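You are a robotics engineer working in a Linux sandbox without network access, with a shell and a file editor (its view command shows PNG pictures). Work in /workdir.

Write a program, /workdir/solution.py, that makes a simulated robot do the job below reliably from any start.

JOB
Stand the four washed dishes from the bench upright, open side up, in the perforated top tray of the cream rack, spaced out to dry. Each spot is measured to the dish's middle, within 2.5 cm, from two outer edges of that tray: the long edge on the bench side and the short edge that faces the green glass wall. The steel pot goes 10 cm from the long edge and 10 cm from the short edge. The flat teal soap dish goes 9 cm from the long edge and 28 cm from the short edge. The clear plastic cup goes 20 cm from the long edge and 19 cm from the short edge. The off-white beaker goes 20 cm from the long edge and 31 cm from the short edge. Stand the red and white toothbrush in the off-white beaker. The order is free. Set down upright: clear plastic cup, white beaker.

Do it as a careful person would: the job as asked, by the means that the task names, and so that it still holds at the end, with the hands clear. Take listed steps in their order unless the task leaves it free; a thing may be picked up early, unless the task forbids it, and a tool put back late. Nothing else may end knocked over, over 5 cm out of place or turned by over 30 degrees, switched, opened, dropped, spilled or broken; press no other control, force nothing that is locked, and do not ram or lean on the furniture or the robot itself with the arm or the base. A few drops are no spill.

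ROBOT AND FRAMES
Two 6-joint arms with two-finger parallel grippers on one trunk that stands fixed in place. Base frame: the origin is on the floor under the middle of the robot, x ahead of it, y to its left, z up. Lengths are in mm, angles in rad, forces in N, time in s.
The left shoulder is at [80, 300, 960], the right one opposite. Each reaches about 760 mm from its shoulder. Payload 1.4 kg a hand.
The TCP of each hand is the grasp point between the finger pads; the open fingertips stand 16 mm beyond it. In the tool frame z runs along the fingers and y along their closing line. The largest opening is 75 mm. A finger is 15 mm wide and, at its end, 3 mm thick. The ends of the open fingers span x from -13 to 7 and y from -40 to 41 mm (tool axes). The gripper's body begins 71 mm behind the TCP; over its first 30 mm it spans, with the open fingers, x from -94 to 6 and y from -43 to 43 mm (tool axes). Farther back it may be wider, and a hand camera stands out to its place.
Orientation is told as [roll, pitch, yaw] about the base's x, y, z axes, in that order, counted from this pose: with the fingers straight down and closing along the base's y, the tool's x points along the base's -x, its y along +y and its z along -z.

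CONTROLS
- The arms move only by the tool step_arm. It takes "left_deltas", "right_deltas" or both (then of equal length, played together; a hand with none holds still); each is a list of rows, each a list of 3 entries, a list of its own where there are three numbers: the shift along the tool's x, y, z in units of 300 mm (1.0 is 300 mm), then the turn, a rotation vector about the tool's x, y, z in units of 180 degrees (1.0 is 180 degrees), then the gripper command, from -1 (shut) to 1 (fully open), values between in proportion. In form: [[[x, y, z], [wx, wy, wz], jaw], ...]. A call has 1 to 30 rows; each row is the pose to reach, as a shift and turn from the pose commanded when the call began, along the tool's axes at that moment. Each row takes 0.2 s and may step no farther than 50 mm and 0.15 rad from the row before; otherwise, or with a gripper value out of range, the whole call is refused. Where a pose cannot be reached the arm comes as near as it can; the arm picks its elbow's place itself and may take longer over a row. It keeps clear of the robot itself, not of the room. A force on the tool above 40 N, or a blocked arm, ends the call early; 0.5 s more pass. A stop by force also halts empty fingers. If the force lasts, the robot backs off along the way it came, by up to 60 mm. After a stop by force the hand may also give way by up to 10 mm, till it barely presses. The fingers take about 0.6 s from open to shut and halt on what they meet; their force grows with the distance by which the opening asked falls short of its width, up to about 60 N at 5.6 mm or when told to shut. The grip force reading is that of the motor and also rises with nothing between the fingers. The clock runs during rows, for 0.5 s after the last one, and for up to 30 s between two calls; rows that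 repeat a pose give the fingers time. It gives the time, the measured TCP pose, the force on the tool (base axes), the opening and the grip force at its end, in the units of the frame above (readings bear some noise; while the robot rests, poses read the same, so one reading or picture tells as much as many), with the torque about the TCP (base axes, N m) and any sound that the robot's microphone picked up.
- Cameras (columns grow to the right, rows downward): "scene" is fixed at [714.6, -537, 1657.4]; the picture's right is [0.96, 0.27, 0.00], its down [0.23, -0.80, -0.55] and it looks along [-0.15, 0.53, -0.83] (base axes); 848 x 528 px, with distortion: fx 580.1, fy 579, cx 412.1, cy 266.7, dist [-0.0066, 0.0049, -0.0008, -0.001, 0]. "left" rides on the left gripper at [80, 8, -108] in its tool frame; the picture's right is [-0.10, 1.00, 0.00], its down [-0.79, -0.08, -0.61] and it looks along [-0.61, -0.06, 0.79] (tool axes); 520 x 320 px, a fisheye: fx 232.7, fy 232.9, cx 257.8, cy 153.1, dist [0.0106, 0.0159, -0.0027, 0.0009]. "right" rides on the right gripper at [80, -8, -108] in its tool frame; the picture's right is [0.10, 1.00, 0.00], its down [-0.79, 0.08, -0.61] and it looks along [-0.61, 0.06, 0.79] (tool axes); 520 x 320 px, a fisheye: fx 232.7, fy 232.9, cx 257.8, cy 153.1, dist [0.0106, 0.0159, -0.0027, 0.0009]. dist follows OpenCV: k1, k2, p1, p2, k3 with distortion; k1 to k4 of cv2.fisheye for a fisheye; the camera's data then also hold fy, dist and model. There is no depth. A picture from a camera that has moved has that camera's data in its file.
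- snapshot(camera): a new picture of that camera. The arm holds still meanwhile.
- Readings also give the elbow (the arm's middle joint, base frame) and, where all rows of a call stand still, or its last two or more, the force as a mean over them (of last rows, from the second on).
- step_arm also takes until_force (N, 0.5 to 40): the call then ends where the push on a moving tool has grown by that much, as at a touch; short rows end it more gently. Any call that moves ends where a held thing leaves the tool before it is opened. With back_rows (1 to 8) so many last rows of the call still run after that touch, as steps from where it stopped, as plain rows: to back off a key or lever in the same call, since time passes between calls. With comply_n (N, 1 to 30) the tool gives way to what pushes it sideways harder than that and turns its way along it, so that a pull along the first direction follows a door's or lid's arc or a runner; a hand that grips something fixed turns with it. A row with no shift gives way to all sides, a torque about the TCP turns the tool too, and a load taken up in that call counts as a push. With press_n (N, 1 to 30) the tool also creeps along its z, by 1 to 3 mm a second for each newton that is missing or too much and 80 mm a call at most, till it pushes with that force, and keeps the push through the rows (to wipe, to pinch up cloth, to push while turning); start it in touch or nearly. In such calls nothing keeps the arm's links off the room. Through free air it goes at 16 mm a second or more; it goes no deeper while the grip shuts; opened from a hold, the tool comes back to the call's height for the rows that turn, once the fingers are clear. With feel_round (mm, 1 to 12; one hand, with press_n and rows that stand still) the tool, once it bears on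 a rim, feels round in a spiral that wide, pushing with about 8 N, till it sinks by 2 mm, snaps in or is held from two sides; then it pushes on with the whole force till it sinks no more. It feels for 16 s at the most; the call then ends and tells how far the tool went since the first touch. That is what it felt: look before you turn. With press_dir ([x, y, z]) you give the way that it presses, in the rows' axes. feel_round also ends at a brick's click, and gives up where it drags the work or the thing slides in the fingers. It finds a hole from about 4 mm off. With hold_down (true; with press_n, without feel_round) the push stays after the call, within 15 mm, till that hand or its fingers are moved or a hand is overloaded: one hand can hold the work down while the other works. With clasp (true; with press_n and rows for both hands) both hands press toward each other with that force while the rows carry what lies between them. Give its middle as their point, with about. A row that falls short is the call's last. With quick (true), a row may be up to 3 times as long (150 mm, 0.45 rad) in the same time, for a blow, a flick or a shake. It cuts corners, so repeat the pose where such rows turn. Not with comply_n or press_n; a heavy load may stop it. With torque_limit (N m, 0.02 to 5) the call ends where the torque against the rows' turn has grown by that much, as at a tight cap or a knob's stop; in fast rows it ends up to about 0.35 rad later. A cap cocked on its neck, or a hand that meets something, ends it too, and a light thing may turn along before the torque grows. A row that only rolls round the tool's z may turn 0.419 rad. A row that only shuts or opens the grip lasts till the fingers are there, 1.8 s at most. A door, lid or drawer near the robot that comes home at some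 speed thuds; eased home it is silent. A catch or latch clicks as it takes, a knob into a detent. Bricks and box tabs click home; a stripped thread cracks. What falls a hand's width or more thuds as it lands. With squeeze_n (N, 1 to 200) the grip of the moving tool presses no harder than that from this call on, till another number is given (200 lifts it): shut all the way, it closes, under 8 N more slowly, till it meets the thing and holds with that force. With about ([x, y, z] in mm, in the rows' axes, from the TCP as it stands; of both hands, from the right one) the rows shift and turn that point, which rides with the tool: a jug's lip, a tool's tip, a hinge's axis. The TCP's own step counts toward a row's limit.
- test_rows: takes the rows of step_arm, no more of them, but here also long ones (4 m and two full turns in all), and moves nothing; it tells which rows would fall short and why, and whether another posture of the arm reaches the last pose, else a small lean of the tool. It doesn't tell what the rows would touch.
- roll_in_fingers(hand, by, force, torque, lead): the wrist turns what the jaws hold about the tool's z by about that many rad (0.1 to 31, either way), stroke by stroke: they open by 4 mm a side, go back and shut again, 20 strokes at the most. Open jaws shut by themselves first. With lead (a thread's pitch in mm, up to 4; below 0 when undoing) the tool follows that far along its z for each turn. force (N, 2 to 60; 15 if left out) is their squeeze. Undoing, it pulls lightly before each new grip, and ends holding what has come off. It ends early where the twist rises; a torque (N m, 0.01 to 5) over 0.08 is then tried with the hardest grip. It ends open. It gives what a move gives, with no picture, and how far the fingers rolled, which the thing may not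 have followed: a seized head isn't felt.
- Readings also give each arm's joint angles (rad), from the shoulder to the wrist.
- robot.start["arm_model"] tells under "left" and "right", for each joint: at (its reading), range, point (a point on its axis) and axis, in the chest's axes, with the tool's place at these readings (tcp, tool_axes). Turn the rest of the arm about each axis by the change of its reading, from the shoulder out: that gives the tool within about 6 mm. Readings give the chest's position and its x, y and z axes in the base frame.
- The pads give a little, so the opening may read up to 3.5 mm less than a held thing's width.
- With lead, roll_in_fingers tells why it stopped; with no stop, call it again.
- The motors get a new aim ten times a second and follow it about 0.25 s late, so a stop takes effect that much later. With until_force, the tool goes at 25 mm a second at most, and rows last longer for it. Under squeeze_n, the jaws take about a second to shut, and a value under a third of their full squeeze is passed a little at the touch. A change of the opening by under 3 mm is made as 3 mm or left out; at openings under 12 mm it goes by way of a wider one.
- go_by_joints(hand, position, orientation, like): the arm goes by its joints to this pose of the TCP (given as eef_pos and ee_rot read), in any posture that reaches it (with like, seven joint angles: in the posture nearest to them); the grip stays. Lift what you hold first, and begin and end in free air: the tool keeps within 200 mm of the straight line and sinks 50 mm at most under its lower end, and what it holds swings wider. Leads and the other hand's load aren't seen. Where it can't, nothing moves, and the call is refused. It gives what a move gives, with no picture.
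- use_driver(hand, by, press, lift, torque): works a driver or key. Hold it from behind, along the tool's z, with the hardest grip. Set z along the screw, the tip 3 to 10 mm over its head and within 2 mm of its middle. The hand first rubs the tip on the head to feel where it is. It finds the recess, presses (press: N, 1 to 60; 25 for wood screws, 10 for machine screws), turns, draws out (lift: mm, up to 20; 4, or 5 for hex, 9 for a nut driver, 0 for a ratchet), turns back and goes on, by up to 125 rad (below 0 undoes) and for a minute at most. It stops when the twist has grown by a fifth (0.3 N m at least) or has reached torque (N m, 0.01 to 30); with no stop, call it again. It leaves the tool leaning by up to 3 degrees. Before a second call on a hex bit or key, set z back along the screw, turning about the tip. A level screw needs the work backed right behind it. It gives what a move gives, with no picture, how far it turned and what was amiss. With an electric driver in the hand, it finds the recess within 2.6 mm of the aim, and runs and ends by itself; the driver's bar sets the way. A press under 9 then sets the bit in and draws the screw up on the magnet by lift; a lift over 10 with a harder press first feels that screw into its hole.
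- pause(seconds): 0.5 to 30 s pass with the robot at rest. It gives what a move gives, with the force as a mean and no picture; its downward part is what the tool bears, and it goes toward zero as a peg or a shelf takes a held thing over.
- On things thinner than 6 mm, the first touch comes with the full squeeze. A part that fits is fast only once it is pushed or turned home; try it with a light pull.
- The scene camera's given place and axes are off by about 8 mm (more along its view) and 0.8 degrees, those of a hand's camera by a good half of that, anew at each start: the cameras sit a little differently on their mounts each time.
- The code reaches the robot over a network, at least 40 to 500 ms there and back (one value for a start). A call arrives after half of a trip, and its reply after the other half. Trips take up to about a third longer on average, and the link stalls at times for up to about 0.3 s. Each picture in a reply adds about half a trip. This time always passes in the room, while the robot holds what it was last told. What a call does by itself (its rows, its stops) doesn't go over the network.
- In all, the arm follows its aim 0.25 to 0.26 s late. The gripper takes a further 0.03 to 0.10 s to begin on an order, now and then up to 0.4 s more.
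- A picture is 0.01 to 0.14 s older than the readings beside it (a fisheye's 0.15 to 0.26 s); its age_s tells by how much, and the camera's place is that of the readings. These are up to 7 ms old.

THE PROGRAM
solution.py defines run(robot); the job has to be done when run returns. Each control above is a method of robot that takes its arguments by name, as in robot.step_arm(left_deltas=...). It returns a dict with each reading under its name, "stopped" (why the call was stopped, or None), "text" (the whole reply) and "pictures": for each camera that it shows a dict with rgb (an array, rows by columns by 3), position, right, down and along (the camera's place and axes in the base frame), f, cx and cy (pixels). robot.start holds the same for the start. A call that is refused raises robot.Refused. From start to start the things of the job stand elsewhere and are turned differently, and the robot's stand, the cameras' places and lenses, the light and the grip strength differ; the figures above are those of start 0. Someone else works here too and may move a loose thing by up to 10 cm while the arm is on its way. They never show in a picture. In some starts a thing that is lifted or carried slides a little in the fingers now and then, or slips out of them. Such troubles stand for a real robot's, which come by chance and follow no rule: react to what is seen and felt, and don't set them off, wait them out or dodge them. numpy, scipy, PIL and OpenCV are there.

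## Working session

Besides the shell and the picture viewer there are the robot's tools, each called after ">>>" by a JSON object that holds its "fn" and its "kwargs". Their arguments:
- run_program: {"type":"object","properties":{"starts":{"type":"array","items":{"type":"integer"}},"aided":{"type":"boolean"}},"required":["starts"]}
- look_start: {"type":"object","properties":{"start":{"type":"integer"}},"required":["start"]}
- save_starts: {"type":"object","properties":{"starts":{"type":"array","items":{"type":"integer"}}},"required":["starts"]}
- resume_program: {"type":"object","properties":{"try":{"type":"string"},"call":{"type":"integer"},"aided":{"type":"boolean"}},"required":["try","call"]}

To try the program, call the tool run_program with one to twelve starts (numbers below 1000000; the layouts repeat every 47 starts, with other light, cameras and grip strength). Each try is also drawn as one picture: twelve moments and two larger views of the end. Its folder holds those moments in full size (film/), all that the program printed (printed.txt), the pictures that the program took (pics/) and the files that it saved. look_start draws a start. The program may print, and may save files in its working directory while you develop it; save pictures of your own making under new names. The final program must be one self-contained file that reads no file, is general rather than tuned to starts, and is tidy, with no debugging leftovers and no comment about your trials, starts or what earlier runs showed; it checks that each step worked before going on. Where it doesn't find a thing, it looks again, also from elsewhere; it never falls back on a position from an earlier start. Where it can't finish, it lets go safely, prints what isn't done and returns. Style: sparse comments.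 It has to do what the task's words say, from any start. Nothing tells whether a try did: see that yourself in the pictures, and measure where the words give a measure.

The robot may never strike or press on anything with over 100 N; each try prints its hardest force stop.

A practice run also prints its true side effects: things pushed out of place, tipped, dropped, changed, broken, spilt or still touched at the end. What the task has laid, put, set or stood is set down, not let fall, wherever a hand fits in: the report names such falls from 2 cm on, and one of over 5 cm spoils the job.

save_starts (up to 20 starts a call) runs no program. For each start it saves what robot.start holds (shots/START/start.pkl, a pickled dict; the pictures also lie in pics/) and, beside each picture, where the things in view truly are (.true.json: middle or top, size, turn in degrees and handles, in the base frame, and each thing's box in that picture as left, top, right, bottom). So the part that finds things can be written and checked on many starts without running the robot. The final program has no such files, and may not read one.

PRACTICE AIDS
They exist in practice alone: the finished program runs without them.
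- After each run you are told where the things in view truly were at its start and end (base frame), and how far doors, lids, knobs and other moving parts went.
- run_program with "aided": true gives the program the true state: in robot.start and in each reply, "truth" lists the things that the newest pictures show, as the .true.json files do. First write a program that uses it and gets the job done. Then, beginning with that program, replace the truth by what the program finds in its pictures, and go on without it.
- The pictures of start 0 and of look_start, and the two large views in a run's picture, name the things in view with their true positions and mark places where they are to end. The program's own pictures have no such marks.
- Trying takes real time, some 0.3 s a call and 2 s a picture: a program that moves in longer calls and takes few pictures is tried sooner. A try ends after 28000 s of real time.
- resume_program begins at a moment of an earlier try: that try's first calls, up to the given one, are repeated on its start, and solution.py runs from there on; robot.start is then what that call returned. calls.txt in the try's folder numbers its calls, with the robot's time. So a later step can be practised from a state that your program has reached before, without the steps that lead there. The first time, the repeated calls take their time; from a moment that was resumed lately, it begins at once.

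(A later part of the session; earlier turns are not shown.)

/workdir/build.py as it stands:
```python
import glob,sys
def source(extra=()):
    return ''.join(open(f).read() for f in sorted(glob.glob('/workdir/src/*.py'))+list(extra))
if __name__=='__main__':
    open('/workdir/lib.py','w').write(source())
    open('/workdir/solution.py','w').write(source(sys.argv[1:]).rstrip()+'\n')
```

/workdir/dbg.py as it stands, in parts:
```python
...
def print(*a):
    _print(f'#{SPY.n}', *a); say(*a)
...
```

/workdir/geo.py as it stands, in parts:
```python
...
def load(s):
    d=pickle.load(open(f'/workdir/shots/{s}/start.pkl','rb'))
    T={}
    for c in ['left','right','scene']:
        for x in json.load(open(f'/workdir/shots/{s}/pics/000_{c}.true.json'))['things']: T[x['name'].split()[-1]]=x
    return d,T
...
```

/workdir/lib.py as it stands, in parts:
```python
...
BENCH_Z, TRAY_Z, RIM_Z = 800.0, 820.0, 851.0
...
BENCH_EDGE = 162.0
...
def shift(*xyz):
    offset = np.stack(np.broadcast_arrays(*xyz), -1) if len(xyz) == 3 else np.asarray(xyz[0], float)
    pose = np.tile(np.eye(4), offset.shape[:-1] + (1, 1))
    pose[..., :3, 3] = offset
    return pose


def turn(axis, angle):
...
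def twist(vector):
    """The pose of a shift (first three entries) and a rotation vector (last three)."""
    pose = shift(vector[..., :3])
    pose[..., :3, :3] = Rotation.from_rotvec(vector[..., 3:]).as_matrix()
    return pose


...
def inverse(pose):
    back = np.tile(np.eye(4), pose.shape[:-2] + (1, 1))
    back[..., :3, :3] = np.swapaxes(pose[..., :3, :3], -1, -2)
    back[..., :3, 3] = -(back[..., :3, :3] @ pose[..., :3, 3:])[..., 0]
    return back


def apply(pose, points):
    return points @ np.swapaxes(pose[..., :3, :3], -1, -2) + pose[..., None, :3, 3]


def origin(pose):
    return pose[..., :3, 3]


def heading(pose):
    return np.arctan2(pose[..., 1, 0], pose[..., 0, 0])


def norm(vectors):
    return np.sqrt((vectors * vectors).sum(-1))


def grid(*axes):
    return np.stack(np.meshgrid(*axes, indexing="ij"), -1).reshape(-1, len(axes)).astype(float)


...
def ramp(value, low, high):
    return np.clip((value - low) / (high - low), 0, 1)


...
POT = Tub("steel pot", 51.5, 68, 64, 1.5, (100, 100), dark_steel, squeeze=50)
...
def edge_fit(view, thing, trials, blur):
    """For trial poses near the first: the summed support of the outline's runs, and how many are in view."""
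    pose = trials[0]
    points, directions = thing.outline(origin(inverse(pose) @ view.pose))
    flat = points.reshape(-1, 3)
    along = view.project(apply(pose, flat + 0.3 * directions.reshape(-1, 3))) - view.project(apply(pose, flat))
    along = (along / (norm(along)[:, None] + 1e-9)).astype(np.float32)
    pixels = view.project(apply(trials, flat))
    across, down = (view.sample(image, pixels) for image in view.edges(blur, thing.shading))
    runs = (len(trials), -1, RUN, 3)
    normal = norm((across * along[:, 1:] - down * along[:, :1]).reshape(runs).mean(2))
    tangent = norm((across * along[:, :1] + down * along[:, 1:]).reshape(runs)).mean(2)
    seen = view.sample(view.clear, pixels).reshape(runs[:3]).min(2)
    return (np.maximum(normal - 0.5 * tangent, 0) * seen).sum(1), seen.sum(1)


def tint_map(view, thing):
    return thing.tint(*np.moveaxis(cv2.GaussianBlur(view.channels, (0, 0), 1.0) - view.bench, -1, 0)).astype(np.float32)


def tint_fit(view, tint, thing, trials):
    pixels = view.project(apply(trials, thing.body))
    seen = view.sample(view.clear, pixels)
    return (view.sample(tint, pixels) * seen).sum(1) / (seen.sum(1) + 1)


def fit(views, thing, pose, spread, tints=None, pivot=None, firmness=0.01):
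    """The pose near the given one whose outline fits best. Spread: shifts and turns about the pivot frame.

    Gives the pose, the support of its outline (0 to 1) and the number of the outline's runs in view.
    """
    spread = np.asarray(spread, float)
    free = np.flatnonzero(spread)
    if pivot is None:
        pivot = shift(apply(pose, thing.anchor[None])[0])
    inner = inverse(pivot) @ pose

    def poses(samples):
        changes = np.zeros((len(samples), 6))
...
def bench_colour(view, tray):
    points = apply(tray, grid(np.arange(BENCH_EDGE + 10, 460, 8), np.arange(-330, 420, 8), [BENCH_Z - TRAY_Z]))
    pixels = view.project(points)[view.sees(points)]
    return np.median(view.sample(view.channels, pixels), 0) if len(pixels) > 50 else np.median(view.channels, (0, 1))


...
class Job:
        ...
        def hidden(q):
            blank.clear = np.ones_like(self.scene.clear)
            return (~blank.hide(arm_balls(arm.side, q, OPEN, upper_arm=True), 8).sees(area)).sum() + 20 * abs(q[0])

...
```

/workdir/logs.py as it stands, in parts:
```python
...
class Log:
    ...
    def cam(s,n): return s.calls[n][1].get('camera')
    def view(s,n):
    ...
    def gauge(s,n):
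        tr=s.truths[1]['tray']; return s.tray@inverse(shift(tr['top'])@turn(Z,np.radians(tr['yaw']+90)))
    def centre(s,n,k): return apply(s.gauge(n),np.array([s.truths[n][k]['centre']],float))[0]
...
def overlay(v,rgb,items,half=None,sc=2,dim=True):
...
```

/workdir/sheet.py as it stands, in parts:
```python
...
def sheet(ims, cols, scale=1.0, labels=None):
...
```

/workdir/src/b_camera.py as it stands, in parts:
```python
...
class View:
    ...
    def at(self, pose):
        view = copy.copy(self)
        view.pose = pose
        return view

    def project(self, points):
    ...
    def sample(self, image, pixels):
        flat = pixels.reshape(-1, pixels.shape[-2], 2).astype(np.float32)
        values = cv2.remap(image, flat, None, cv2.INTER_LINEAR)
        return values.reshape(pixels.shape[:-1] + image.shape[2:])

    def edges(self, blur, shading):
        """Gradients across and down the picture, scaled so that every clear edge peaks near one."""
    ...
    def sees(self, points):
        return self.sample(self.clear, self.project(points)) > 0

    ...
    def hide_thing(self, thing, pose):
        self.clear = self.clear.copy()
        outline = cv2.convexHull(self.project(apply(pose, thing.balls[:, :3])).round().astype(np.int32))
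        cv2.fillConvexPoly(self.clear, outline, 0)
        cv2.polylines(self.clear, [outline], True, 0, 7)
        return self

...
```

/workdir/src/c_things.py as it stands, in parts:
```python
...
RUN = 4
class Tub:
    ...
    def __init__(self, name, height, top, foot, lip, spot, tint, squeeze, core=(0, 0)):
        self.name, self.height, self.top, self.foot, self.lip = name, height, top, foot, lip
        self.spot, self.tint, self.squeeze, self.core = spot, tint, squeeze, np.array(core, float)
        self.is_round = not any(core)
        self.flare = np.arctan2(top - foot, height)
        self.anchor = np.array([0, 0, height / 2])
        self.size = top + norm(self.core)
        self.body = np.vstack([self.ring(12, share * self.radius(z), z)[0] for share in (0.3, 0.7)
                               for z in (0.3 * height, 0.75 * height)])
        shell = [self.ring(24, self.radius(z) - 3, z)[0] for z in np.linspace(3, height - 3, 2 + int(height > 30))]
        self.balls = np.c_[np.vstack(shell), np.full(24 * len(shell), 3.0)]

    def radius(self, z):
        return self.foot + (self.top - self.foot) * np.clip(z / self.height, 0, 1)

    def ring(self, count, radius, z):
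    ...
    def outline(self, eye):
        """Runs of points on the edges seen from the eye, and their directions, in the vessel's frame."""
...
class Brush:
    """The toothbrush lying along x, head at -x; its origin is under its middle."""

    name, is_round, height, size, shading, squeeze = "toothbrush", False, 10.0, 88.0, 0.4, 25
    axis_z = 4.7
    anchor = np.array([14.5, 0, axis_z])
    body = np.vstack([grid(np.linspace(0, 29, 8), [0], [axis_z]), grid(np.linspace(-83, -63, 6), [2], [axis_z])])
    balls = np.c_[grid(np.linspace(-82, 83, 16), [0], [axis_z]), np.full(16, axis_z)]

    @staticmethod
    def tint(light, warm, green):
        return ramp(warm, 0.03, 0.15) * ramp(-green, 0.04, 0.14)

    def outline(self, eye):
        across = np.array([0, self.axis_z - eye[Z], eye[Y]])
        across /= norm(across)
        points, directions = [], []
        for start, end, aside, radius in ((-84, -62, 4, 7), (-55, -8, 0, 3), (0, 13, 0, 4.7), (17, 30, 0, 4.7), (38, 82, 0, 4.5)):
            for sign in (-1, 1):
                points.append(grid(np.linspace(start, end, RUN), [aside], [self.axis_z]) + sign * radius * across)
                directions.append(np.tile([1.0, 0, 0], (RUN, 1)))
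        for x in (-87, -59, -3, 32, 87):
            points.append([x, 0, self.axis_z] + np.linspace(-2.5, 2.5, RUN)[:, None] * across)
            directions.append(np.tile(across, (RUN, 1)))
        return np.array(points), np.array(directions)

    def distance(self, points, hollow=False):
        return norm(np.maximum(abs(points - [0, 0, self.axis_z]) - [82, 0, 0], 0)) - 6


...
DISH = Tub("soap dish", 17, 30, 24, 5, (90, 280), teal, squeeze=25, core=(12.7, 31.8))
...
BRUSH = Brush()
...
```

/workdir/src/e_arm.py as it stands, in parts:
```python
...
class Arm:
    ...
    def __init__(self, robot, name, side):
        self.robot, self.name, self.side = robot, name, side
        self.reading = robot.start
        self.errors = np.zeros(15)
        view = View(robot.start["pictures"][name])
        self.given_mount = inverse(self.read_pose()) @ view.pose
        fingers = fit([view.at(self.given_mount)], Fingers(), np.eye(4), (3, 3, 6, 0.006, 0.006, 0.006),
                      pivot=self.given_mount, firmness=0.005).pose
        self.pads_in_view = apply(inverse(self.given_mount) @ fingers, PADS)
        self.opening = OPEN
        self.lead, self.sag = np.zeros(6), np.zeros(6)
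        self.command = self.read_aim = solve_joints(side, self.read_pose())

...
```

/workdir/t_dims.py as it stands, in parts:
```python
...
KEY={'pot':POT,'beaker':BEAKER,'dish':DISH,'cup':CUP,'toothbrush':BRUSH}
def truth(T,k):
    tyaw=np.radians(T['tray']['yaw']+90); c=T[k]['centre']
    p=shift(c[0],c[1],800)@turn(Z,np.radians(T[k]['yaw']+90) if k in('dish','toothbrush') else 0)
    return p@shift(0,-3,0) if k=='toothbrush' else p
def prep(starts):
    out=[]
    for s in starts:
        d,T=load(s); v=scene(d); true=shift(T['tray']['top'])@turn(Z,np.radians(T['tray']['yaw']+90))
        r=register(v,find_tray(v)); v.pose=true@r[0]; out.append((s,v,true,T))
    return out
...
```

View /workdir/v/a.png

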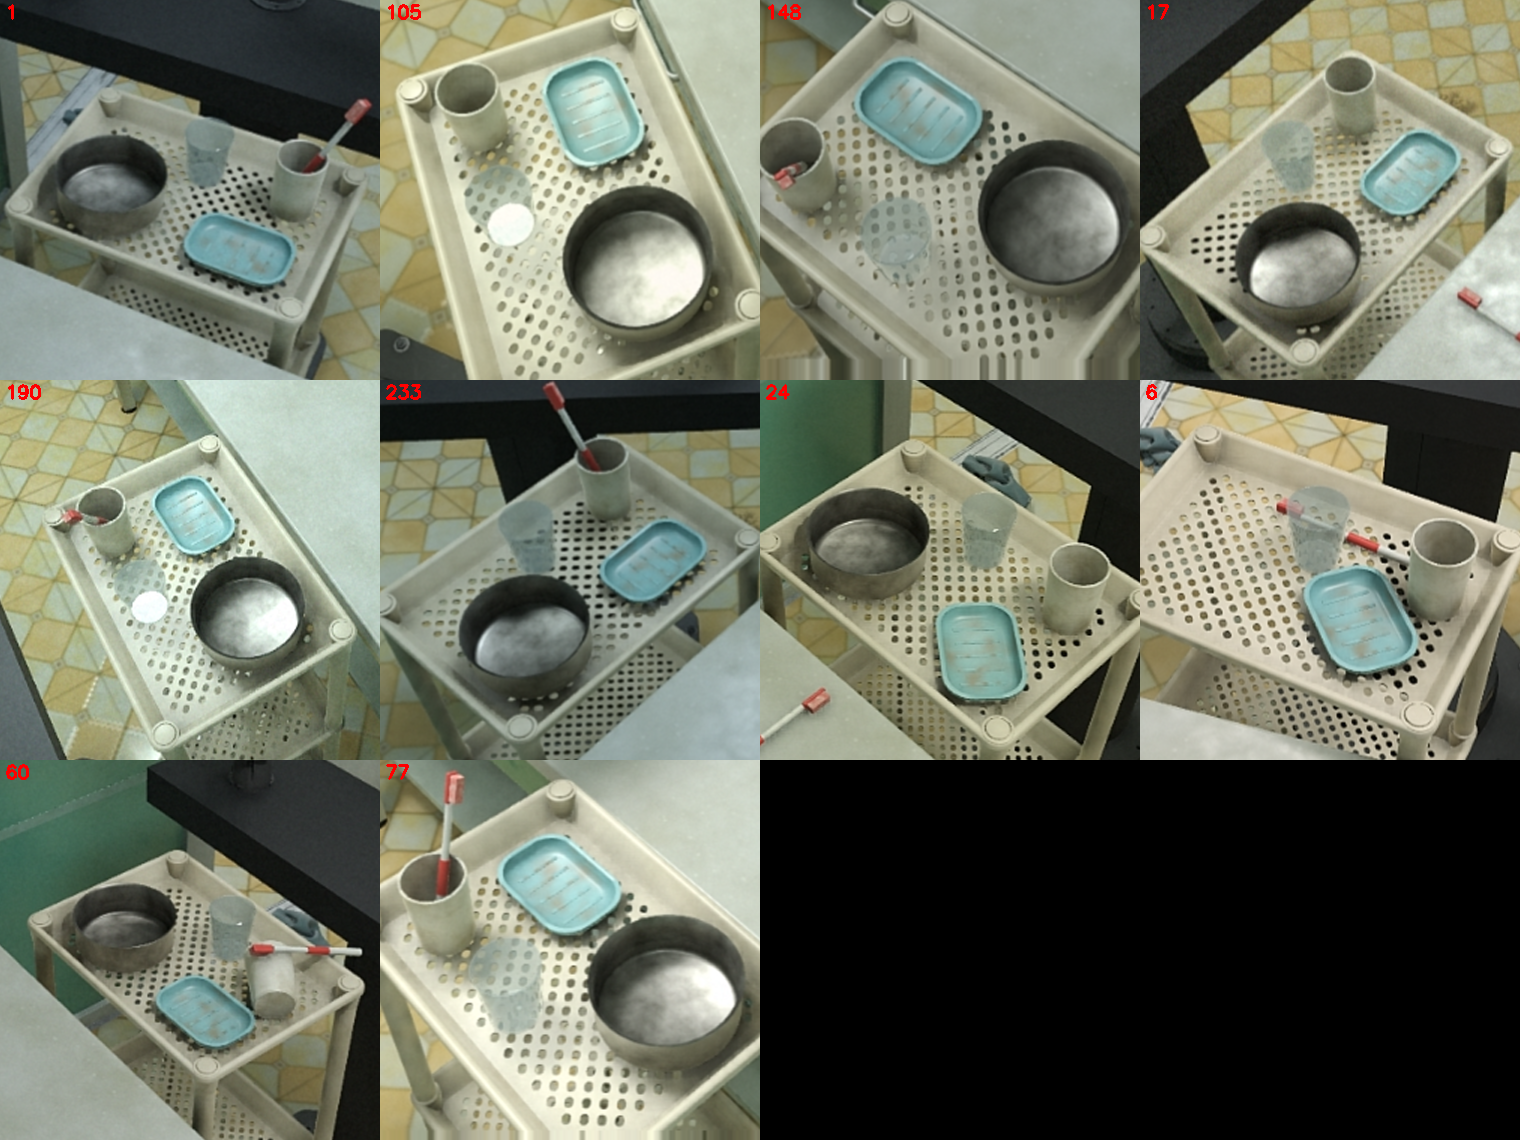

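```bash
cd /workdir && python3 build.py && cat > t_surv0.py <<'E'
from logs import *
def true_pose(g,n,k):
    t=g.truths[n][k]; th=KEY[k]; c=g.centre(n,k); yaw=np.radians(t['yaw']+90)+heading(g.gauge(n))
    z=800 if c[2]<800+th.height/2+10 else 820
    p=shift(c[0],c[1],z)@turn(Z,yaw if k in('dish','toothbrush') else 0)
    return (p@shift(0,-3,0) if k=='toothbrush' else p), t['tilt'], abs(c[2]-z-th.height/2)<4
if __name__=='__main__':
  R={}
  for run in sorted(glob.glob('runs/011_*')):
    g=Log(run[5:]); ns=[n for n in g.calls if g.cam(n)=='scene']
    n=ns[-1]; v=g.view(n); b=bench_colour(v,g.tray)
    P=apply(g.tray,grid(np.arange(-120,121,4),np.arange(-180,181,4),[0])); sm=cv2.GaussianBlur(v.channels,(0,0),1.)
    tc=np.median(v.sample(sm,v.project(P)),0); print(run[14:],'tray-bench',(tc-b).round(2).tolist(),end=' | ')
    for k in ('cup','beaker','pot','dish'):
        p,tilt,ok=true_pose(g,n,k)
        if p[2,3]>810 and ok:
            c=v.sample(sm,v.project(apply(p,KEY[k].body)))-b
            f=fit([v],KEY[k],p,(3,3,0,0,0,0)); v.bench=b
            print(k[:3],f'q{f.quality:.2f} t{tint_fit(v,tint_map(v,KEY[k]),KEY[k],p[None])[0]:.2f}',np.percentile(c[:,1],[15,50,85]).round(2).tolist() if k=='cup' else '',end=' ')
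    print()
    print('    ',{k:(g.truths[n][k]['tilt'],g.truths[n][k]['yaw'],g.truths[n][k]['size']) for k in ('beaker','toothbrush')})
E
python3 t_surv0.py
```

```text
1 tray-bench [-0.28999999165534973, 0.10000000149011612, 0.019999999552965164] | cup q0.45 t0.50 [-0.06, -0.03, -0.01] bea q0.37 t0.78  pot q0.49 t0.44  dis q0.50 t0.94  
     {'beaker': (0, -71.0, [62.0, 60.0, 85.0]), 'toothbrush': (28, 146.0, [17.0, 11.0, 175.0])}
105 tray-bench [-0.05999999865889549, 0.07000000029802322, 0.009999999776482582] | cup q0.39 t0.12 [-0.03, -0.01, 0.01] bea q0.45 t0.97  pot q0.62 t0.21  dis q0.55 t0.73  
     {'beaker': (0, 7.0, [62.0, 60.0, 85.0]), 'toothbrush': (90, -73.0, [17.0, 11.0, 175.0])}
148 tray-bench [-0.15000000596046448, 0.07999999821186066, 0.009999999776482582] | cup q0.35 t0.18 [-0.03, -0.01, 0.01] bea q0.44 t0.68  pot q0.50 t0.53  dis q0.58 t0.86  
     {'beaker': (0, 90.0, [62.0, 60.0, 85.0]), 'toothbrush': (28, 75.0, [17.0, 11.0, 175.0])}
17 tray-bench [-0.1899999976158142, 0.10999999940395355, 0.029999999329447746] | cup q0.43 t0.00 [-0.01, 0.02, 0.04] bea q0.50 t0.98  pot q0.43 t0.22  dis q0.56 t0.86  
     {'beaker': (0, 170.0, [62.0, 60.0, 85.0]), 'toothbrush': (90, -90.0, [17.0, 11.0, 175.0])}
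190 tray-bench [-0.10000000149011612, 0.07000000029802322, 0.009999999776482582] | cup q0.35 t0.00 [-0.0, 0.01, 0.03] bea q0.44 t0.86  pot q0.55 t0.24  dis q0.55 t0.83  
     {'beaker': (0, 98.0, [62.0, 60.0, 85.0]), 'toothbrush': (28, -3.0, [17.0, 11.0, 175.0])}
233 tray-bench [-0.2800000011920929, 0.11999999731779099, 0.029999999329447746] | cup q0.41 t0.21 [-0.04, -0.01, 0.03] bea q0.38 t0.85  pot q0.50 t0.35  dis q0.53 t0.90  
     {'beaker': (0, 20.0, [62.0, 60.0, 85.0]), 'toothbrush': (27, -6.0, [17.0, 11.0, 175.0])}
24 tray-bench [-0.18000000715255737, 0.10000000149011612, 0.019999999552965164] | cup q0.42 t0.23 [-0.03, -0.01, 0.01] bea q0.37 t0.97  pot q0.47 t0.51  dis q0.54 t0.91  
     {'beaker': (0, 11.0, [62.0, 60.0, 85.0]), 'toothbrush': (90, -90.0, [17.0, 11.0, 175.0])}
6 tray-bench [-0.12999999523162842, 0.10999999940395355, 0.019999999552965164] | cup q0.40 t0.25 [-0.03, -0.02, 0.02] bea q0.40 t0.95  
     {'beaker': (2, 2.0, [62.0, 60.0, 85.0]), 'toothbrush': (90, -13.0, [17.0, 11.0, 175.0])}
60 tray-bench [-0.2199999988079071, 0.10999999940395355, 0.019999999552965164] | cup q0.45 t0.34 [-0.04, -0.02, 0.01] pot q0.47 t0.74  dis q0.50 t0.93  
     {'beaker': (87, 143.0, [62.0, 60.0, 85.0]), 'toothbrush': (69, 111.0, [17.0, 11.0, 175.0])}
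77 tray-bench [-0.15000000596046448, 0.07999999821186066, 0.019999999552965164] | cup q0.35 t0.17 [-0.03, -0.01, 0.0] bea q0.42 t0.81  pot q0.51 t0.39  dis q0.57 t0.85  
     {'beaker': (0, -107.0, [62.0, 60.0, 85.0]), 'toothbrush': (28, 147.0, [17.0, 11.0, 175.0])}
```

```bash
cd /workdir && cat > src/d_finding.py <<'E'
# ---------------------------------------------------------------- finding things

COARSE, FINE = 2.0, 0.9
Fit = collections.namedtuple("Fit", "pose quality seen evidence")
BENCH_CELLS = shift(grid(np.arange(BENCH_EDGE, 540, 4), np.arange(-450, 560, 4), [BENCH_Z - TRAY_Z]))
TRAY_CELLS = shift(grid(np.arange(-120, 121, 4), np.arange(-176, 177, 4), [0]))


def edge_fit(view, thing, trials, blur):
    """For trial poses near the first: the summed support of the outline's runs, and how many are in view."""
    pose = trials[0]
    points, directions = thing.outline(origin(inverse(pose) @ view.pose))
    flat = points.reshape(-1, 3)
    along = view.project(apply(pose, flat + 0.3 * directions.reshape(-1, 3))) - view.project(apply(pose, flat))
    along = (along / (norm(along)[:, None] + 1e-9)).astype(np.float32)
    pixels = view.project(apply(trials, flat))
    across, down = (view.sample(image, pixels) for image in view.edges(blur, thing.shading))
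    runs = (len(trials), -1, RUN, 3)
    normal = norm((across * along[:, 1:] - down * along[:, :1]).reshape(runs).mean(2))
    tangent = norm((across * along[:, :1] + down * along[:, 1:]).reshape(runs)).mean(2)
    seen = view.sample(view.clear, pixels).reshape(runs[:3]).min(2)
    return (np.maximum(normal - 0.5 * tangent, 0) * seen).sum(1), seen.sum(1)


def tint_map(view, thing, cells):
    """How far each pixel has the thing's colour, judged against the colour of the ground at these cells."""
    smooth = cv2.GaussianBlur(view.channels, (0, 0), 1.0)
    pixels = view.project(origin(cells))[view.sees(origin(cells))]
    ground = np.median(view.sample(smooth, pixels), 0) if len(pixels) > 200 else np.median(smooth, (0, 1))
    return thing.tint(*np.moveaxis(smooth - ground, -1, 0)).astype(np.float32)


def tint_fit(view, tint, points, trials):
    pixels = view.project(apply(trials, points))
    seen = view.sample(view.clear, pixels)
    return (view.sample(tint, pixels) * seen).sum(1) / (seen.sum(1) + 1)


def fit(views, thing, pose, spread, tint=None, pivot=None, firmness=0.25):
    """The pose near the given one whose outline fits best. Spread: shifts and turns about the pivot frame.

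    Quality is the outline's mean support (0 to 1), seen the number of its runs in view.
    """
    spread = np.asarray(spread, float)
    free = np.flatnonzero(spread)
    if pivot is None:
        pivot = shift(apply(pose, thing.anchor[None])[0])
    inner = inverse(pivot) @ pose

    def poses(samples):
        changes = np.zeros((len(samples), 6))
        changes[:, free] = samples * spread[free]
        return pivot @ twist(changes) @ inner

    def support(trials, blur):
        total, seen = sum(np.array(edge_fit(view, thing, trials, blur)) for view in views)
        return (total + 0.3) / (seen + 2), seen, total - 0.15 * seen

    random = np.random.default_rng(0)
    samples = np.vstack([np.zeros(len(free)), random.normal(size=(600 * len(free), len(free)))])
    for step in range(5 + 2 * len(free)):
        trials = poses(samples)
        merit = support(trials, COARSE if step < 1 + len(free) // 2 else FINE)[2] - firmness * (samples ** 2).sum(1)
        if tint is not None:
            merit += 6 * tint_fit(views[0], tint, thing.body, trials)
        elite = samples[np.argsort(-merit)[:10 * len(free)]]
        a, b, c = elite[(random.random((3, 70 * len(free))) ** 2 * len(elite)).astype(int)]
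        samples = np.vstack([elite, a + 0.5 * (b - c) * random.random((len(a), 1))
                             + 0.2 * 0.7 ** step * random.normal(size=a.shape)])
    final = poses(samples[:1])
    return Fit(final[0], *(value[0] for value in support(final, FINE)))


def upright(pose):
    return pose[Z, Z] > 0.9


def on_ground(thing, pose, spread, rise=0):
    """The spread for fitting a thing that rests on something level."""
    return spread, spread, rise, 0, 0, 0 if thing.is_round and upright(pose) else spread / 70


def rate(view, thing, tint, guess):
    """Merit and pose of the best fit near a guess, judged by outline and colour."""
    found = fit([view], thing, guess, on_ground(thing, guess, 3), tint)
    return found.quality * np.sqrt(tint_fit(view, tint, thing.body, found.pose[None])[0]), found.pose


def search(view, thing, tint, cells, rests):
    """The best few of what rate gives for the thing in these resting poses, anywhere on these cells."""
    probes = thing.anchor[None] if thing is BRUSH else thing.body
    colour = tint_fit(view, tint, probes - thing.anchor * [1, 1, 0], cells)
    cells = cells[colour > (0.6 if thing is DISH else 0.18)]
    tiles = np.floor(origin(cells)[:, :2] / 60) @ [1, 100]
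    rough = []
    for tile, rest in itertools.product(np.unique(tiles), rests):
        trials = cells[tiles == tile] @ rest
        trials = np.roll(trials, len(trials) // 2, 0)
        total, seen = edge_fit(view, thing, trials, COARSE)
        merit = (total + 0.3) / (seen + 4) * np.sqrt(tint_fit(view, tint, thing.body, trials))
        rough.append((merit.max(), trials[merit.argmax()]))
    results = []
    for _, guess in sorted(rough, key=lambda result: -result[0]):
        if len(results) < 3 and all(norm(origin(guess) - origin(pose)) > 12 for _, pose in results):
            results.append(rate(view, thing, tint, guess))
    return results


def brush_in(beaker, yaw, lean, spin):
    """The toothbrush with its handle's end on the beaker's bottom."""
    return (beaker @ turn(Z, yaw) @ shift(-42 * np.tan(lean), 0, 5) @ turn(Y, np.pi / 2 + lean) @ turn(X, spin)
            @ shift(-87, 0, -BRUSH.axis_z))


def standing_brush(view, tint, beaker):
    """Merit and pose of the toothbrush leaning in the beaker, found by its red head."""
    trials = brush_in(beaker, *grid(np.radians(np.arange(0, 360, 4)), np.radians([20, 23, 26, 28]), [0]).T)
    merit = tint_fit(view, tint, BRUSH.head, trials) + 0.2 * tint_fit(view, tint, BRUSH.body, trials)
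    return 0.6 * merit.max(), trials[merit.argmax()]


def unchanged(before, after, points):
    """The share of the earlier picture's edges round these points that are still there; 1 if they are hidden."""
    region = np.zeros_like(before.clear)
    cv2.fillConvexPoly(region, cv2.convexHull(before.project(points).round().astype(np.int32)), 1)
    region = (cv2.dilate(region, np.ones((5, 5), np.uint8)) & before.clear & after.clear) > 0
    old, new = (np.stack(view.edges(1.4, 0.4))[:, region] for view in (before, after))
    weight = (old ** 2).sum((0, 2))
    return ((weight * (old * new).sum((0, 2))).sum() + 2) / ((weight ** 2).sum() + 2)


E
python3 - <<'E'
import re
p='/workdir/src/c_things.py'; s=open(p).read()
s=s.replace('''        self.balls = np.c_[np.vstack(shell), np.full(24 * len(shell), 3.0)]
''','''        self.balls = np.c_[np.vstack(shell), np.full(24 * len(shell), 3.0)]
        self.rests = turn(Z, np.radians([0] if self.is_round else np.arange(0, 180, 9)))
        on_its_side = shift(-height / 2, 0, foot) @ turn(Y, np.pi / 2 - self.flare)
        self.tipped = turn(Z, np.radians(np.arange(0, 360, 12))) @ on_its_side if height > self.size else []
''')
s=s.replace('''    body = np.vstack([grid(np.linspace(0, 29, 8), [0], [axis_z]), grid(np.linspace(-83, -63, 6), [2], [axis_z])])
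''','''    head = grid(np.linspace(-83, -63, 6), [2], [axis_z])
    body = np.vstack([grid(np.linspace(0, 29, 8), [0], [axis_z]), head])
''')
s=s.replace('''np.full(16, axis_z)]
''','''np.full(16, axis_z)]
    rests, tipped = turn(Z, np.radians(np.arange(0, 360, 4))) @ shift(-anchor[X], 0, 0), []
''')
open(p,'w').write(s)
p='/workdir/src/e_arm.py'; s=open(p).read()
s=s.replace("firmness=0.005","firmness=0.08")
open(p,'w').write(s)
E
python3 build.py
cat > t_surv.py <<'E'
from t_surv0 import *
import os
def cases():
    if os.path.exists('/tmp/surv.pkl'): return pickle.load(open('/tmp/surv.pkl','rb'))
    out=[]
    for run in sorted(glob.glob('runs/011_*')):
        g=Log(run[5:]); ns=[n for n in g.calls if g.cam(n)=='scene']
        for n in ns[-3::2]: out.append((run[14:]+f'#{n}',g.view(n),g.tray,{k:true_pose(g,n,k)+(g.centre(n,k),) for k in KEY},g.rgb(n)))
    for s,v,tr,T in prep(range(20,50)): out.append((f's{s}',v,tr,{k:(truth(T,k),90 if k=='toothbrush' else 0,True,np.array(T[k]['centre'])) for k in KEY},load(s)[0]['pictures']['scene']['rgb']))
    pickle.dump(out,open('/tmp/surv.pkl','wb')); return out
def mid(th,p): return apply(p,np.array([[0,3,5.] if th is BRUSH else [0,0,th.height/2]]))[0]
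if __name__=='__main__':
  R=collections.defaultdict(list); T=collections.Counter()
  for name,v,tr,tt,rgb in cases()[eval(sys.argv[1])]:
    for k in ('dish','beaker','pot','toothbrush','cup'):
        th=KEY[k]; p,tilt,ok,c=tt[k]; vis=v.sees(apply(p,th.balls[:,:3])).mean()
        tb=tint_map(v,th,tr@BENCH_CELLS); tt2=np.maximum(tb,tint_map(v,th,tr@TRAY_CELLS)); best=None
        for g,cells,tint in (('bench',BENCH_CELLS,tb),('tray',TRAY_CELLS,tt2)):
            for kind,rests in (('up',th.rests),('tip',th.tipped)):
                if not len(rests): continue
                t=time.time(); r=search(v,th,tint,tr@cells,rests); T[k,g,kind]+=time.time()-t
                good=[m for m,q in r if norm(mid(th,q)-c)<12 and (kind=='tip')==(th is not BRUSH and tilt>45)]
                here=(g=='tray')==(p[2,3]>810) and (kind=='tip')==(th is not BRUSH and tilt>45) and (th is not BRUSH or tilt>80) and c[2]>790
                if here and vis>.8: R[k,g,kind,'true'].append((max(good+[0]),name))
                R[k,g,kind,'near'].append((max([m for m,q in r if m not in good and norm(mid(th,q)-c)<50]+[0]),name))
                R[k,g,kind,'false'].append((max([m for m,q in r if norm(mid(th,q)-c)>=50]+[0]),name))
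        if th is BRUSH and tt['beaker'][1]<10:
            m,q=standing_brush(v,tb,tt['beaker'][0]); R[k,'in','','true' if tilt<40 else 'false'].append((m,name))
            if tilt<40: print(name,'standing',mid(th,q)-c,round(m,2))
        elif ok and th is not BRUSH: v=v.at(v.pose).hide_thing(th,p)
    v.edge_maps.clear()
  for key in sorted(R):
    a=sorted(R[key],reverse=key[3]!='true'); print(*key,len(a),f'median {a[len(a)//2][0]:.2f}',' '.join(f'{m:.2f}({n})' for m,n in a[:4]), f'{T[key[:3]]/len(R[key[:3]+("false",)]):.1f}s' if key[3]=='false' else '')
E
time python3 t_surv.py 'slice(0,50)'
```

```text
Traceback (most recent call last):
  File "/workdir/t_surv.py", line 14, in <module>
    for name,v,tr,tt,rgb in cases()[eval(sys.argv[1])]:
                            ~~~~~^^
  File "/workdir/t_surv.py", line 9, in cases
    for s,v,tr,T in prep(range(20,50)): out.append((f's{s}',v,tr,{k:(truth(T,k),90 if k=='toothbrush' else 0,True,np.array(T[k]['centre'])) for k in KEY},load(s)[0]['pictures']['scene']['rgb']))
                    ^^^^
NameError: name 'prep' is not defined

real	0m1.745s
user	0m0.946s
sys	0m0.559s
```

```bash
cd /workdir && sed -i 's/^import os$/import os\nfrom t_dims import prep,truth/' t_surv.py && time python3 t_surv.py 'slice(0,50)'
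```

```text
Still running in the background as job /tmp/bash_jobs.1000/796dde6a415c (pid 4684).
```

```bash
cd /workdir; cat /tmp/bash_jobs.1000/796dde6a415c/stdout /tmp/bash_jobs.1000/796dde6a415c/stderr; cat /tmp/bash_jobs.1000/796dde6a415c/rc 2>/dev/null; ps aux | grep t_surv | head -3; grep -h -A3 -B3 STOPPED runs/0*/printed.txt | head -40
```

```text
1#180 standing [-2.75 -1.1  -3.32] 0.62
148#181 standing [27.96 22.56  4.65] 0.0
190#159 standing [ 4.51  0.86 -1.32] 0.59
190#207 standing [ 4.51  0.86 -1.32] 0.59
233#183 standing [ 2.02  3.82 -1.32] 0.62
77#193 standing [-5.29 -1.15 -0.94] 0.62
beaker bench tip false 50 median 0.23 0.36(s21) 0.34(s35) 0.33(s38) 0.31(s20) 2.5s
beaker bench tip near 50 median 0.26 0.45(s29) 0.42(s46) 0.42(s48) 0.42(s30) 
beaker bench tip true 1 median 0.00 0.00(60#183) 
beaker bench up false 50 median 0.19 0.31(s44) 0.31(s37) 0.30(s21) 0.26(s38) 0.4s
beaker bench up near 50 median 0.00 0.30(s44) 0.28(s38) 0.28(s43) 0.27(s22) 
beaker bench up true 30 median 0.54 0.38(s47) 0.40(s27) 0.41(s39) 0.42(s34) 
beaker tray tip false 50 median 0.36 0.45(1#120) 0.43(s33) 0.43(1#180) 0.42(24#177) 4.0s
beaker tray tip near 50 median 0.00 0.40(17#141) 0.38(17#178) 0.37(233#121) 0.36(190#159) 
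beaker tray up false 50 median 0.24 0.36(60#183) 0.35(60#118) 0.34(s23) 0.31(190#159) 0.3s
beaker tray up near 50 median 0.00 0.21(6#204) 0.21(6#220) 0.20(105#186) 0.00(s49) 
beaker tray up true 19 median 0.39 0.33(1#180) 0.35(233#183) 0.36(148#181) 0.37(24#216) 
cup bench tip false 50 median 0.21 0.40(s46) 0.37(s40) 0.36(s21) 0.36(s43) 1.8s
cup bench tip near 50 median 0.26 0.36(s41) 0.35(s24) 0.35(s28) 0.35(s20) 
cup bench up false 50 median 0.22 0.42(s36) 0.37(s28) 0.35(s22) 0.35(s32) 0.4s
cup bench up near 50 median 0.00 0.19(s20) 0.19(s44) 0.17(s25) 0.15(s34) 
cup bench up true 30 median 0.47 0.37(s45) 0.37(s46) 0.37(s30) 0.39(s42) 
cup tray tip false 50 median 0.20 0.46(s48) 0.45(148#181) 0.45(148#119) 0.39(17#178) 1.5s
cup tray tip near 50 median 0.00 0.42(105#236) 0.42(105#186) 0.39(1#120) 0.39(1#180) 
cup tray up false 50 median 0.16 0.29(148#181) 0.28(148#119) 0.24(s48) 0.24(233#183) 0.2s
cup tray up near 50 median 0.00 0.20(77#126) 0.19(77#193) 0.18(190#159) 0.18(105#236) 
cup tray up true 20 median 0.38 0.33(148#119) 0.34(190#159) 0.34(77#126) 0.34(148#181) 
dish bench up false 50 median 0.00 0.24(1#180) 0.21(1#120) 0.00(s49) 0.00(s48) 0.4s
dish bench up near 50 median 0.20 0.42(s42) 0.42(s30) 0.38(s21) 0.38(s38) 
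dish bench up true 29 median 0.53 0.37(s36) 0.47(s43) 0.50(s32) 0.50(s37) 
dish tray up false 50 median 0.00 0.00(s49) 0.00(s48) 0.00(s47) 0.00(s46) 0.2s
dish tray up near 50 median 0.00 0.26(60#118) 0.25(233#121) 0.25(60#183) 0.25(1#120) 
dish tray up true 20 median 0.50 0.47(105#236) 0.48(105#186) 0.49(60#183) 0.49(1#180) 
pot bench up false 50 median 0.00 0.29(s20) 0.28(60#118) 0.22(s44) 0.19(s41) 0.4s
pot bench up near 50 median 0.22 0.38(s48) 0.29(s26) 0.28(s47) 0.28(s28) 
pot bench up true 37 median 0.46 0.30(233#121) 0.31(s43) 0.31(s44) 0.33(s29) 
pot tray up false 50 median 0.10 0.21(1#180) 0.21(233#183) 0.21(1#120) 0.20(60#183) 0.2s
pot tray up near 50 median 0.00 0.21(1#180) 0.21(77#193) 0.20(17#178) 0.19(148#181) 
pot tray up true 9 median 0.32 0.20(17#178) 0.27(190#207) 0.27(105#236) 0.31(233#183) 
toothbrush bench up false 50 median 0.28 0.35(77#126) 0.34(s41) 0.34(105#236) 0.34(148#119) 0.5s
toothbrush bench up near 50 median 0.28 0.33(s37) 0.33(s35) 0.33(24#216) 0.33(s24) 
toothbrush bench up true 39 median 0.48 0.34(s48) 0.35(s30) 0.39(s44) 0.39(s42) 
toothbrush in  false 43 median 0.00 0.60(s41) 0.58(s35) 0.50(s25) 0.48(s20) 0.0s
toothbrush in  true 6 median 0.62 0.00(148#181) 0.59(190#159) 0.59(190#207) 0.62(1#180) 
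toothbrush tray up false 50 median 0.00 0.25(60#183) 0.19(190#207) 0.19(190#159) 0.18(6#204) 0.0s
toothbrush tray up near 50 median 0.00 0.46(6#204) 0.46(6#220) 0.00(s49) 0.00(s48) 
toothbrush tray up true 2 median 0.45 0.45(6#204) 0.45(6#220) 

real	10m58.466s
user	10m51.332s
sys	0m16.240s
0
agent     4819  0.0  0.0   4320  2672 ?        S    18:25   0:00 grep t_surv
#168    send 8 miss [ -7.4   2.6 -11.3] F [-3.7, 1.8, -4.6] gap 6.8
#169    send 1 miss [-1.5  1.6  0.2] F [0.0, 0.1, -5.0] gap 6.8
#170 fit steel pot q 0.46 seen 17 moved [-4.8  8.8 -0.6  1.1  0.4  6.2] err [-0.  -3.6 -4.8] tilt 1/1
#171 STOPPED stopped in row 5 (right hand): the held thing left the tool; the commanded pose is now the measured one
#171 TEXT ['stopped in row 5 (right hand): the held thing left the tool; the commanded pose is now the measured one']
the right arm was stopped: stopped in row 5 (right hand): the held thing left the tool; the commanded pose is now the measured one
#173    send 4 miss [0. 0. 0.] F [-0.4, -1.0, -0.7] gap 48.8
--
#97 the beaker is not where it was
#174 STOPPED stopped in row 5 (right hand): the held thing left the tool; the commanded pose is now the measured one
#174 the right arm was stopped: stopped in row 5 (right hand): the held thing left the tool; the commanded pose is now the measured one
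#207 time 448.8172447681427 cpu 39.797144598 calls 207
```

```bash
cd /workdir
cat > /tmp/a.py <<'E'
import sys; sys.path.insert(0,'/workdir')
from t_surv import *
C={c[0]:c for c in cases()}; ims=[];lab=[]
for name,k,g,kind in [('s36','cup',0,0),('s28','cup',0,0),('s22','cup',0,0),('s32','cup',0,0),('s44','beaker',0,0),('s37','beaker',0,0),('s20','pot',0,0),('s41','toothbrush',0,0),('105#236','cup',1,1),('148#181','cup',1,1),('1#120','beaker',1,1),('s29','beaker',0,1)]:
    _,v,tr,tt,rgb=C[name]; th=KEY[k]
    for o in ('dish','beaker','pot'):
        if o==k: break
        v=v.at(v.pose).hide_thing(KEY[o],tt[o][0])
    tint=tint_map(v,th,tr@BENCH_CELLS)
    if g: tint=np.maximum(tint,tint_map(v,th,tr@TRAY_CELLS))
    r=search(v,th,tint,tr@(TRAY_CELLS if g else BENCH_CELLS),th.tipped if kind else th.rests)
    m,p=max([x for x in r if kind or norm(mid(th,x[1])-tt[k][3])>30],key=lambda x:x[0])
    ims.append(overlay(v,rgb,[(th,p)],(60,60),3)); lab.append(f'{name} {m:.2f} {origin(inverse(tr)@p).round()[:2]}')
cv2.imwrite('v/a.png',sheet(ims,4,labels=lab))
E
python3 /tmp/a.py
```

```text
(no output)
```

View /workdir/v/a.png

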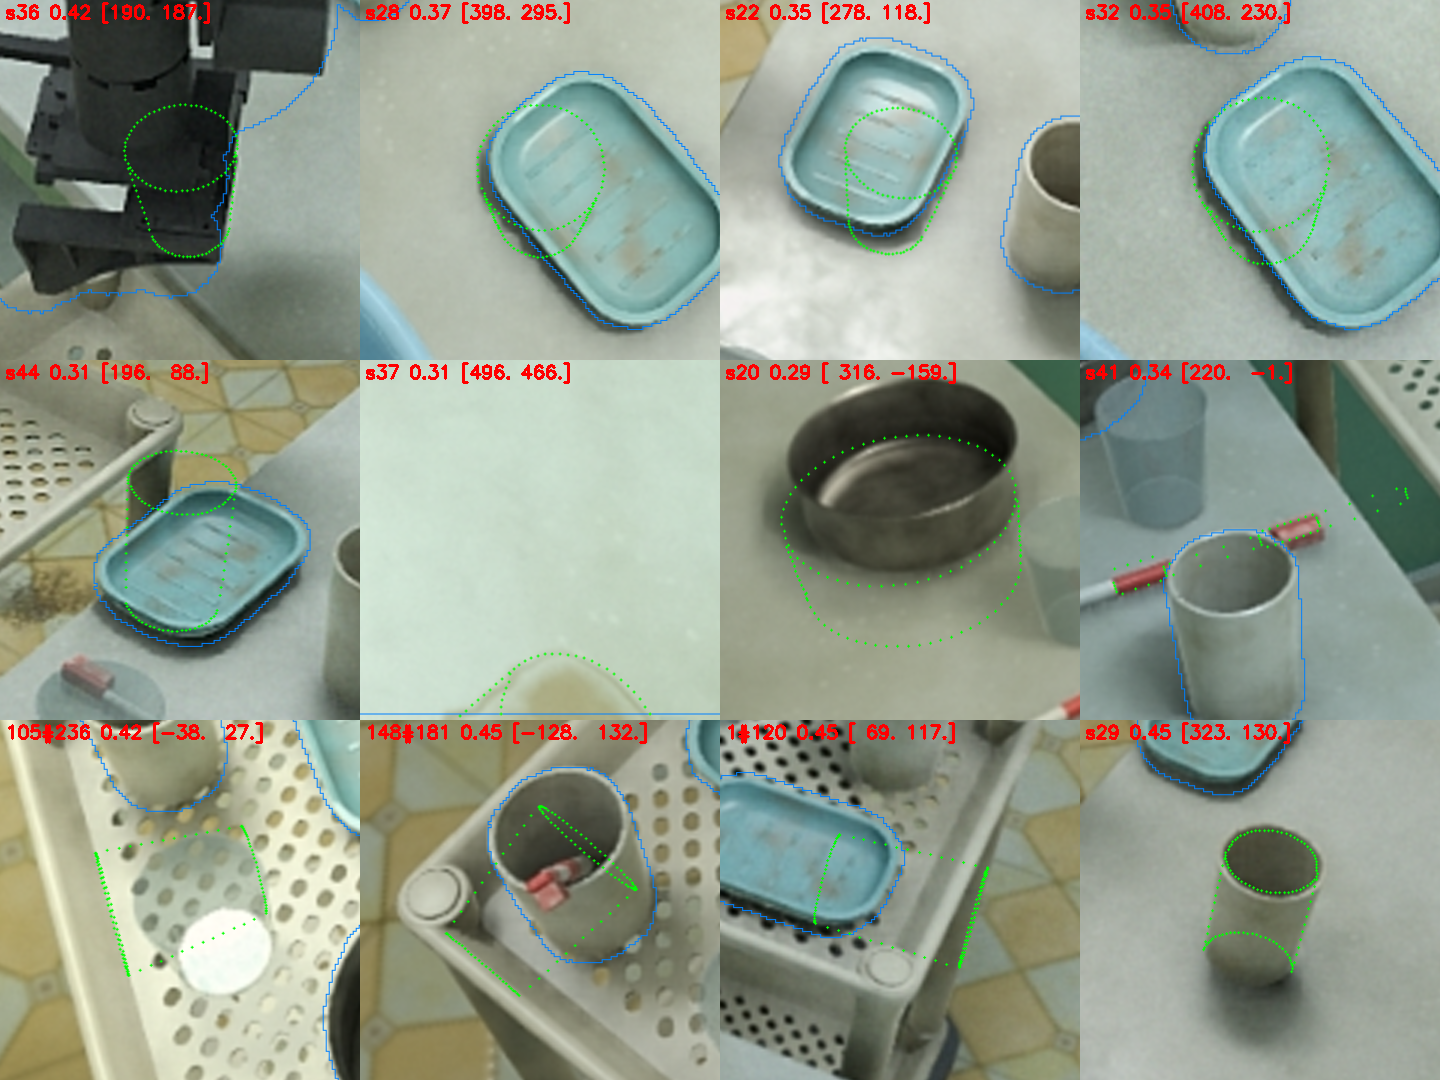

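```bash
cd /workdir && cat > /tmp/a.py <<'E'
import sys; sys.path.insert(0,'/workdir')
from t_surv import *
C={c[0]:c for c in cases()}; ims=[];lab=[]
for name in ['17#178','190#207','233#121','s43','s44','s29']:
    _,v,tr,tt,rgb=C[name]; p=tt['pot'][0]; c=tuple((v.project(apply(p,POT.anchor[None]))[0]*2).tolist())
    sm=cv2.GaussianBlur(v.channels,(0,0),1.); d=sm-bench if 0 else sm-np.median(v.sample(sm,v.project(origin(tr@BENCH_CELLS))[v.sees(origin(tr@BENCH_CELLS))][::5]),0)
    l,w,g=np.moveaxis(d,-1,0); m=np.dstack([ramp(-l,.25,.55),ramp(w,-.03,.01)*ramp(-w,-.2,-.12),ramp(-g,-.08,-.04)])
    for im in (rgb[...,::-1],(m*255).astype(np.uint8)): ims.append(cv2.getRectSubPix(cv2.resize(im,None,fx=2,fy=2),(240,240),c)); lab.append(name)
cv2.imwrite('v/a.png',sheet(ims,6,labels=lab))
# change maps
ims=[];lab=[]
for run in ['011_start1','011_start105','011_start60','011_start190']:
    g=Log(run); ns=[n for n in g.calls if g.cam(n)=='scene']; a,b=g.view(ns[1]),g.view(ns[-1])
    d=cv2.GaussianBlur(b.channels-a.channels,(0,0),1.); d-=np.median(d,(0,1)); d=norm(d*[1,2.5,2]); print(run,np.percentile(d,[50,80,90]).tolist())
    ims.append((np.clip(d/.3,0,1)*255).astype(np.uint8)[...,None].repeat(3,2)); lab.append(run)
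cv2.imwrite('v/b.png',sheet(ims,2,labels=lab))
E
python3 /tmp/a.py
```

```text
011_start1 [0.017810895939664374, 0.04971164446411494, 0.16056945454142038]
011_start105 [0.009885195357262186, 0.02791647429291436, 0.1993180978023925]
011_start60 [0.018204969335177783, 0.04317528139964042, 0.10187127860498588]
011_start190 [0.02461317887550423, 0.05028165263145091, 0.08990150309317876]
```

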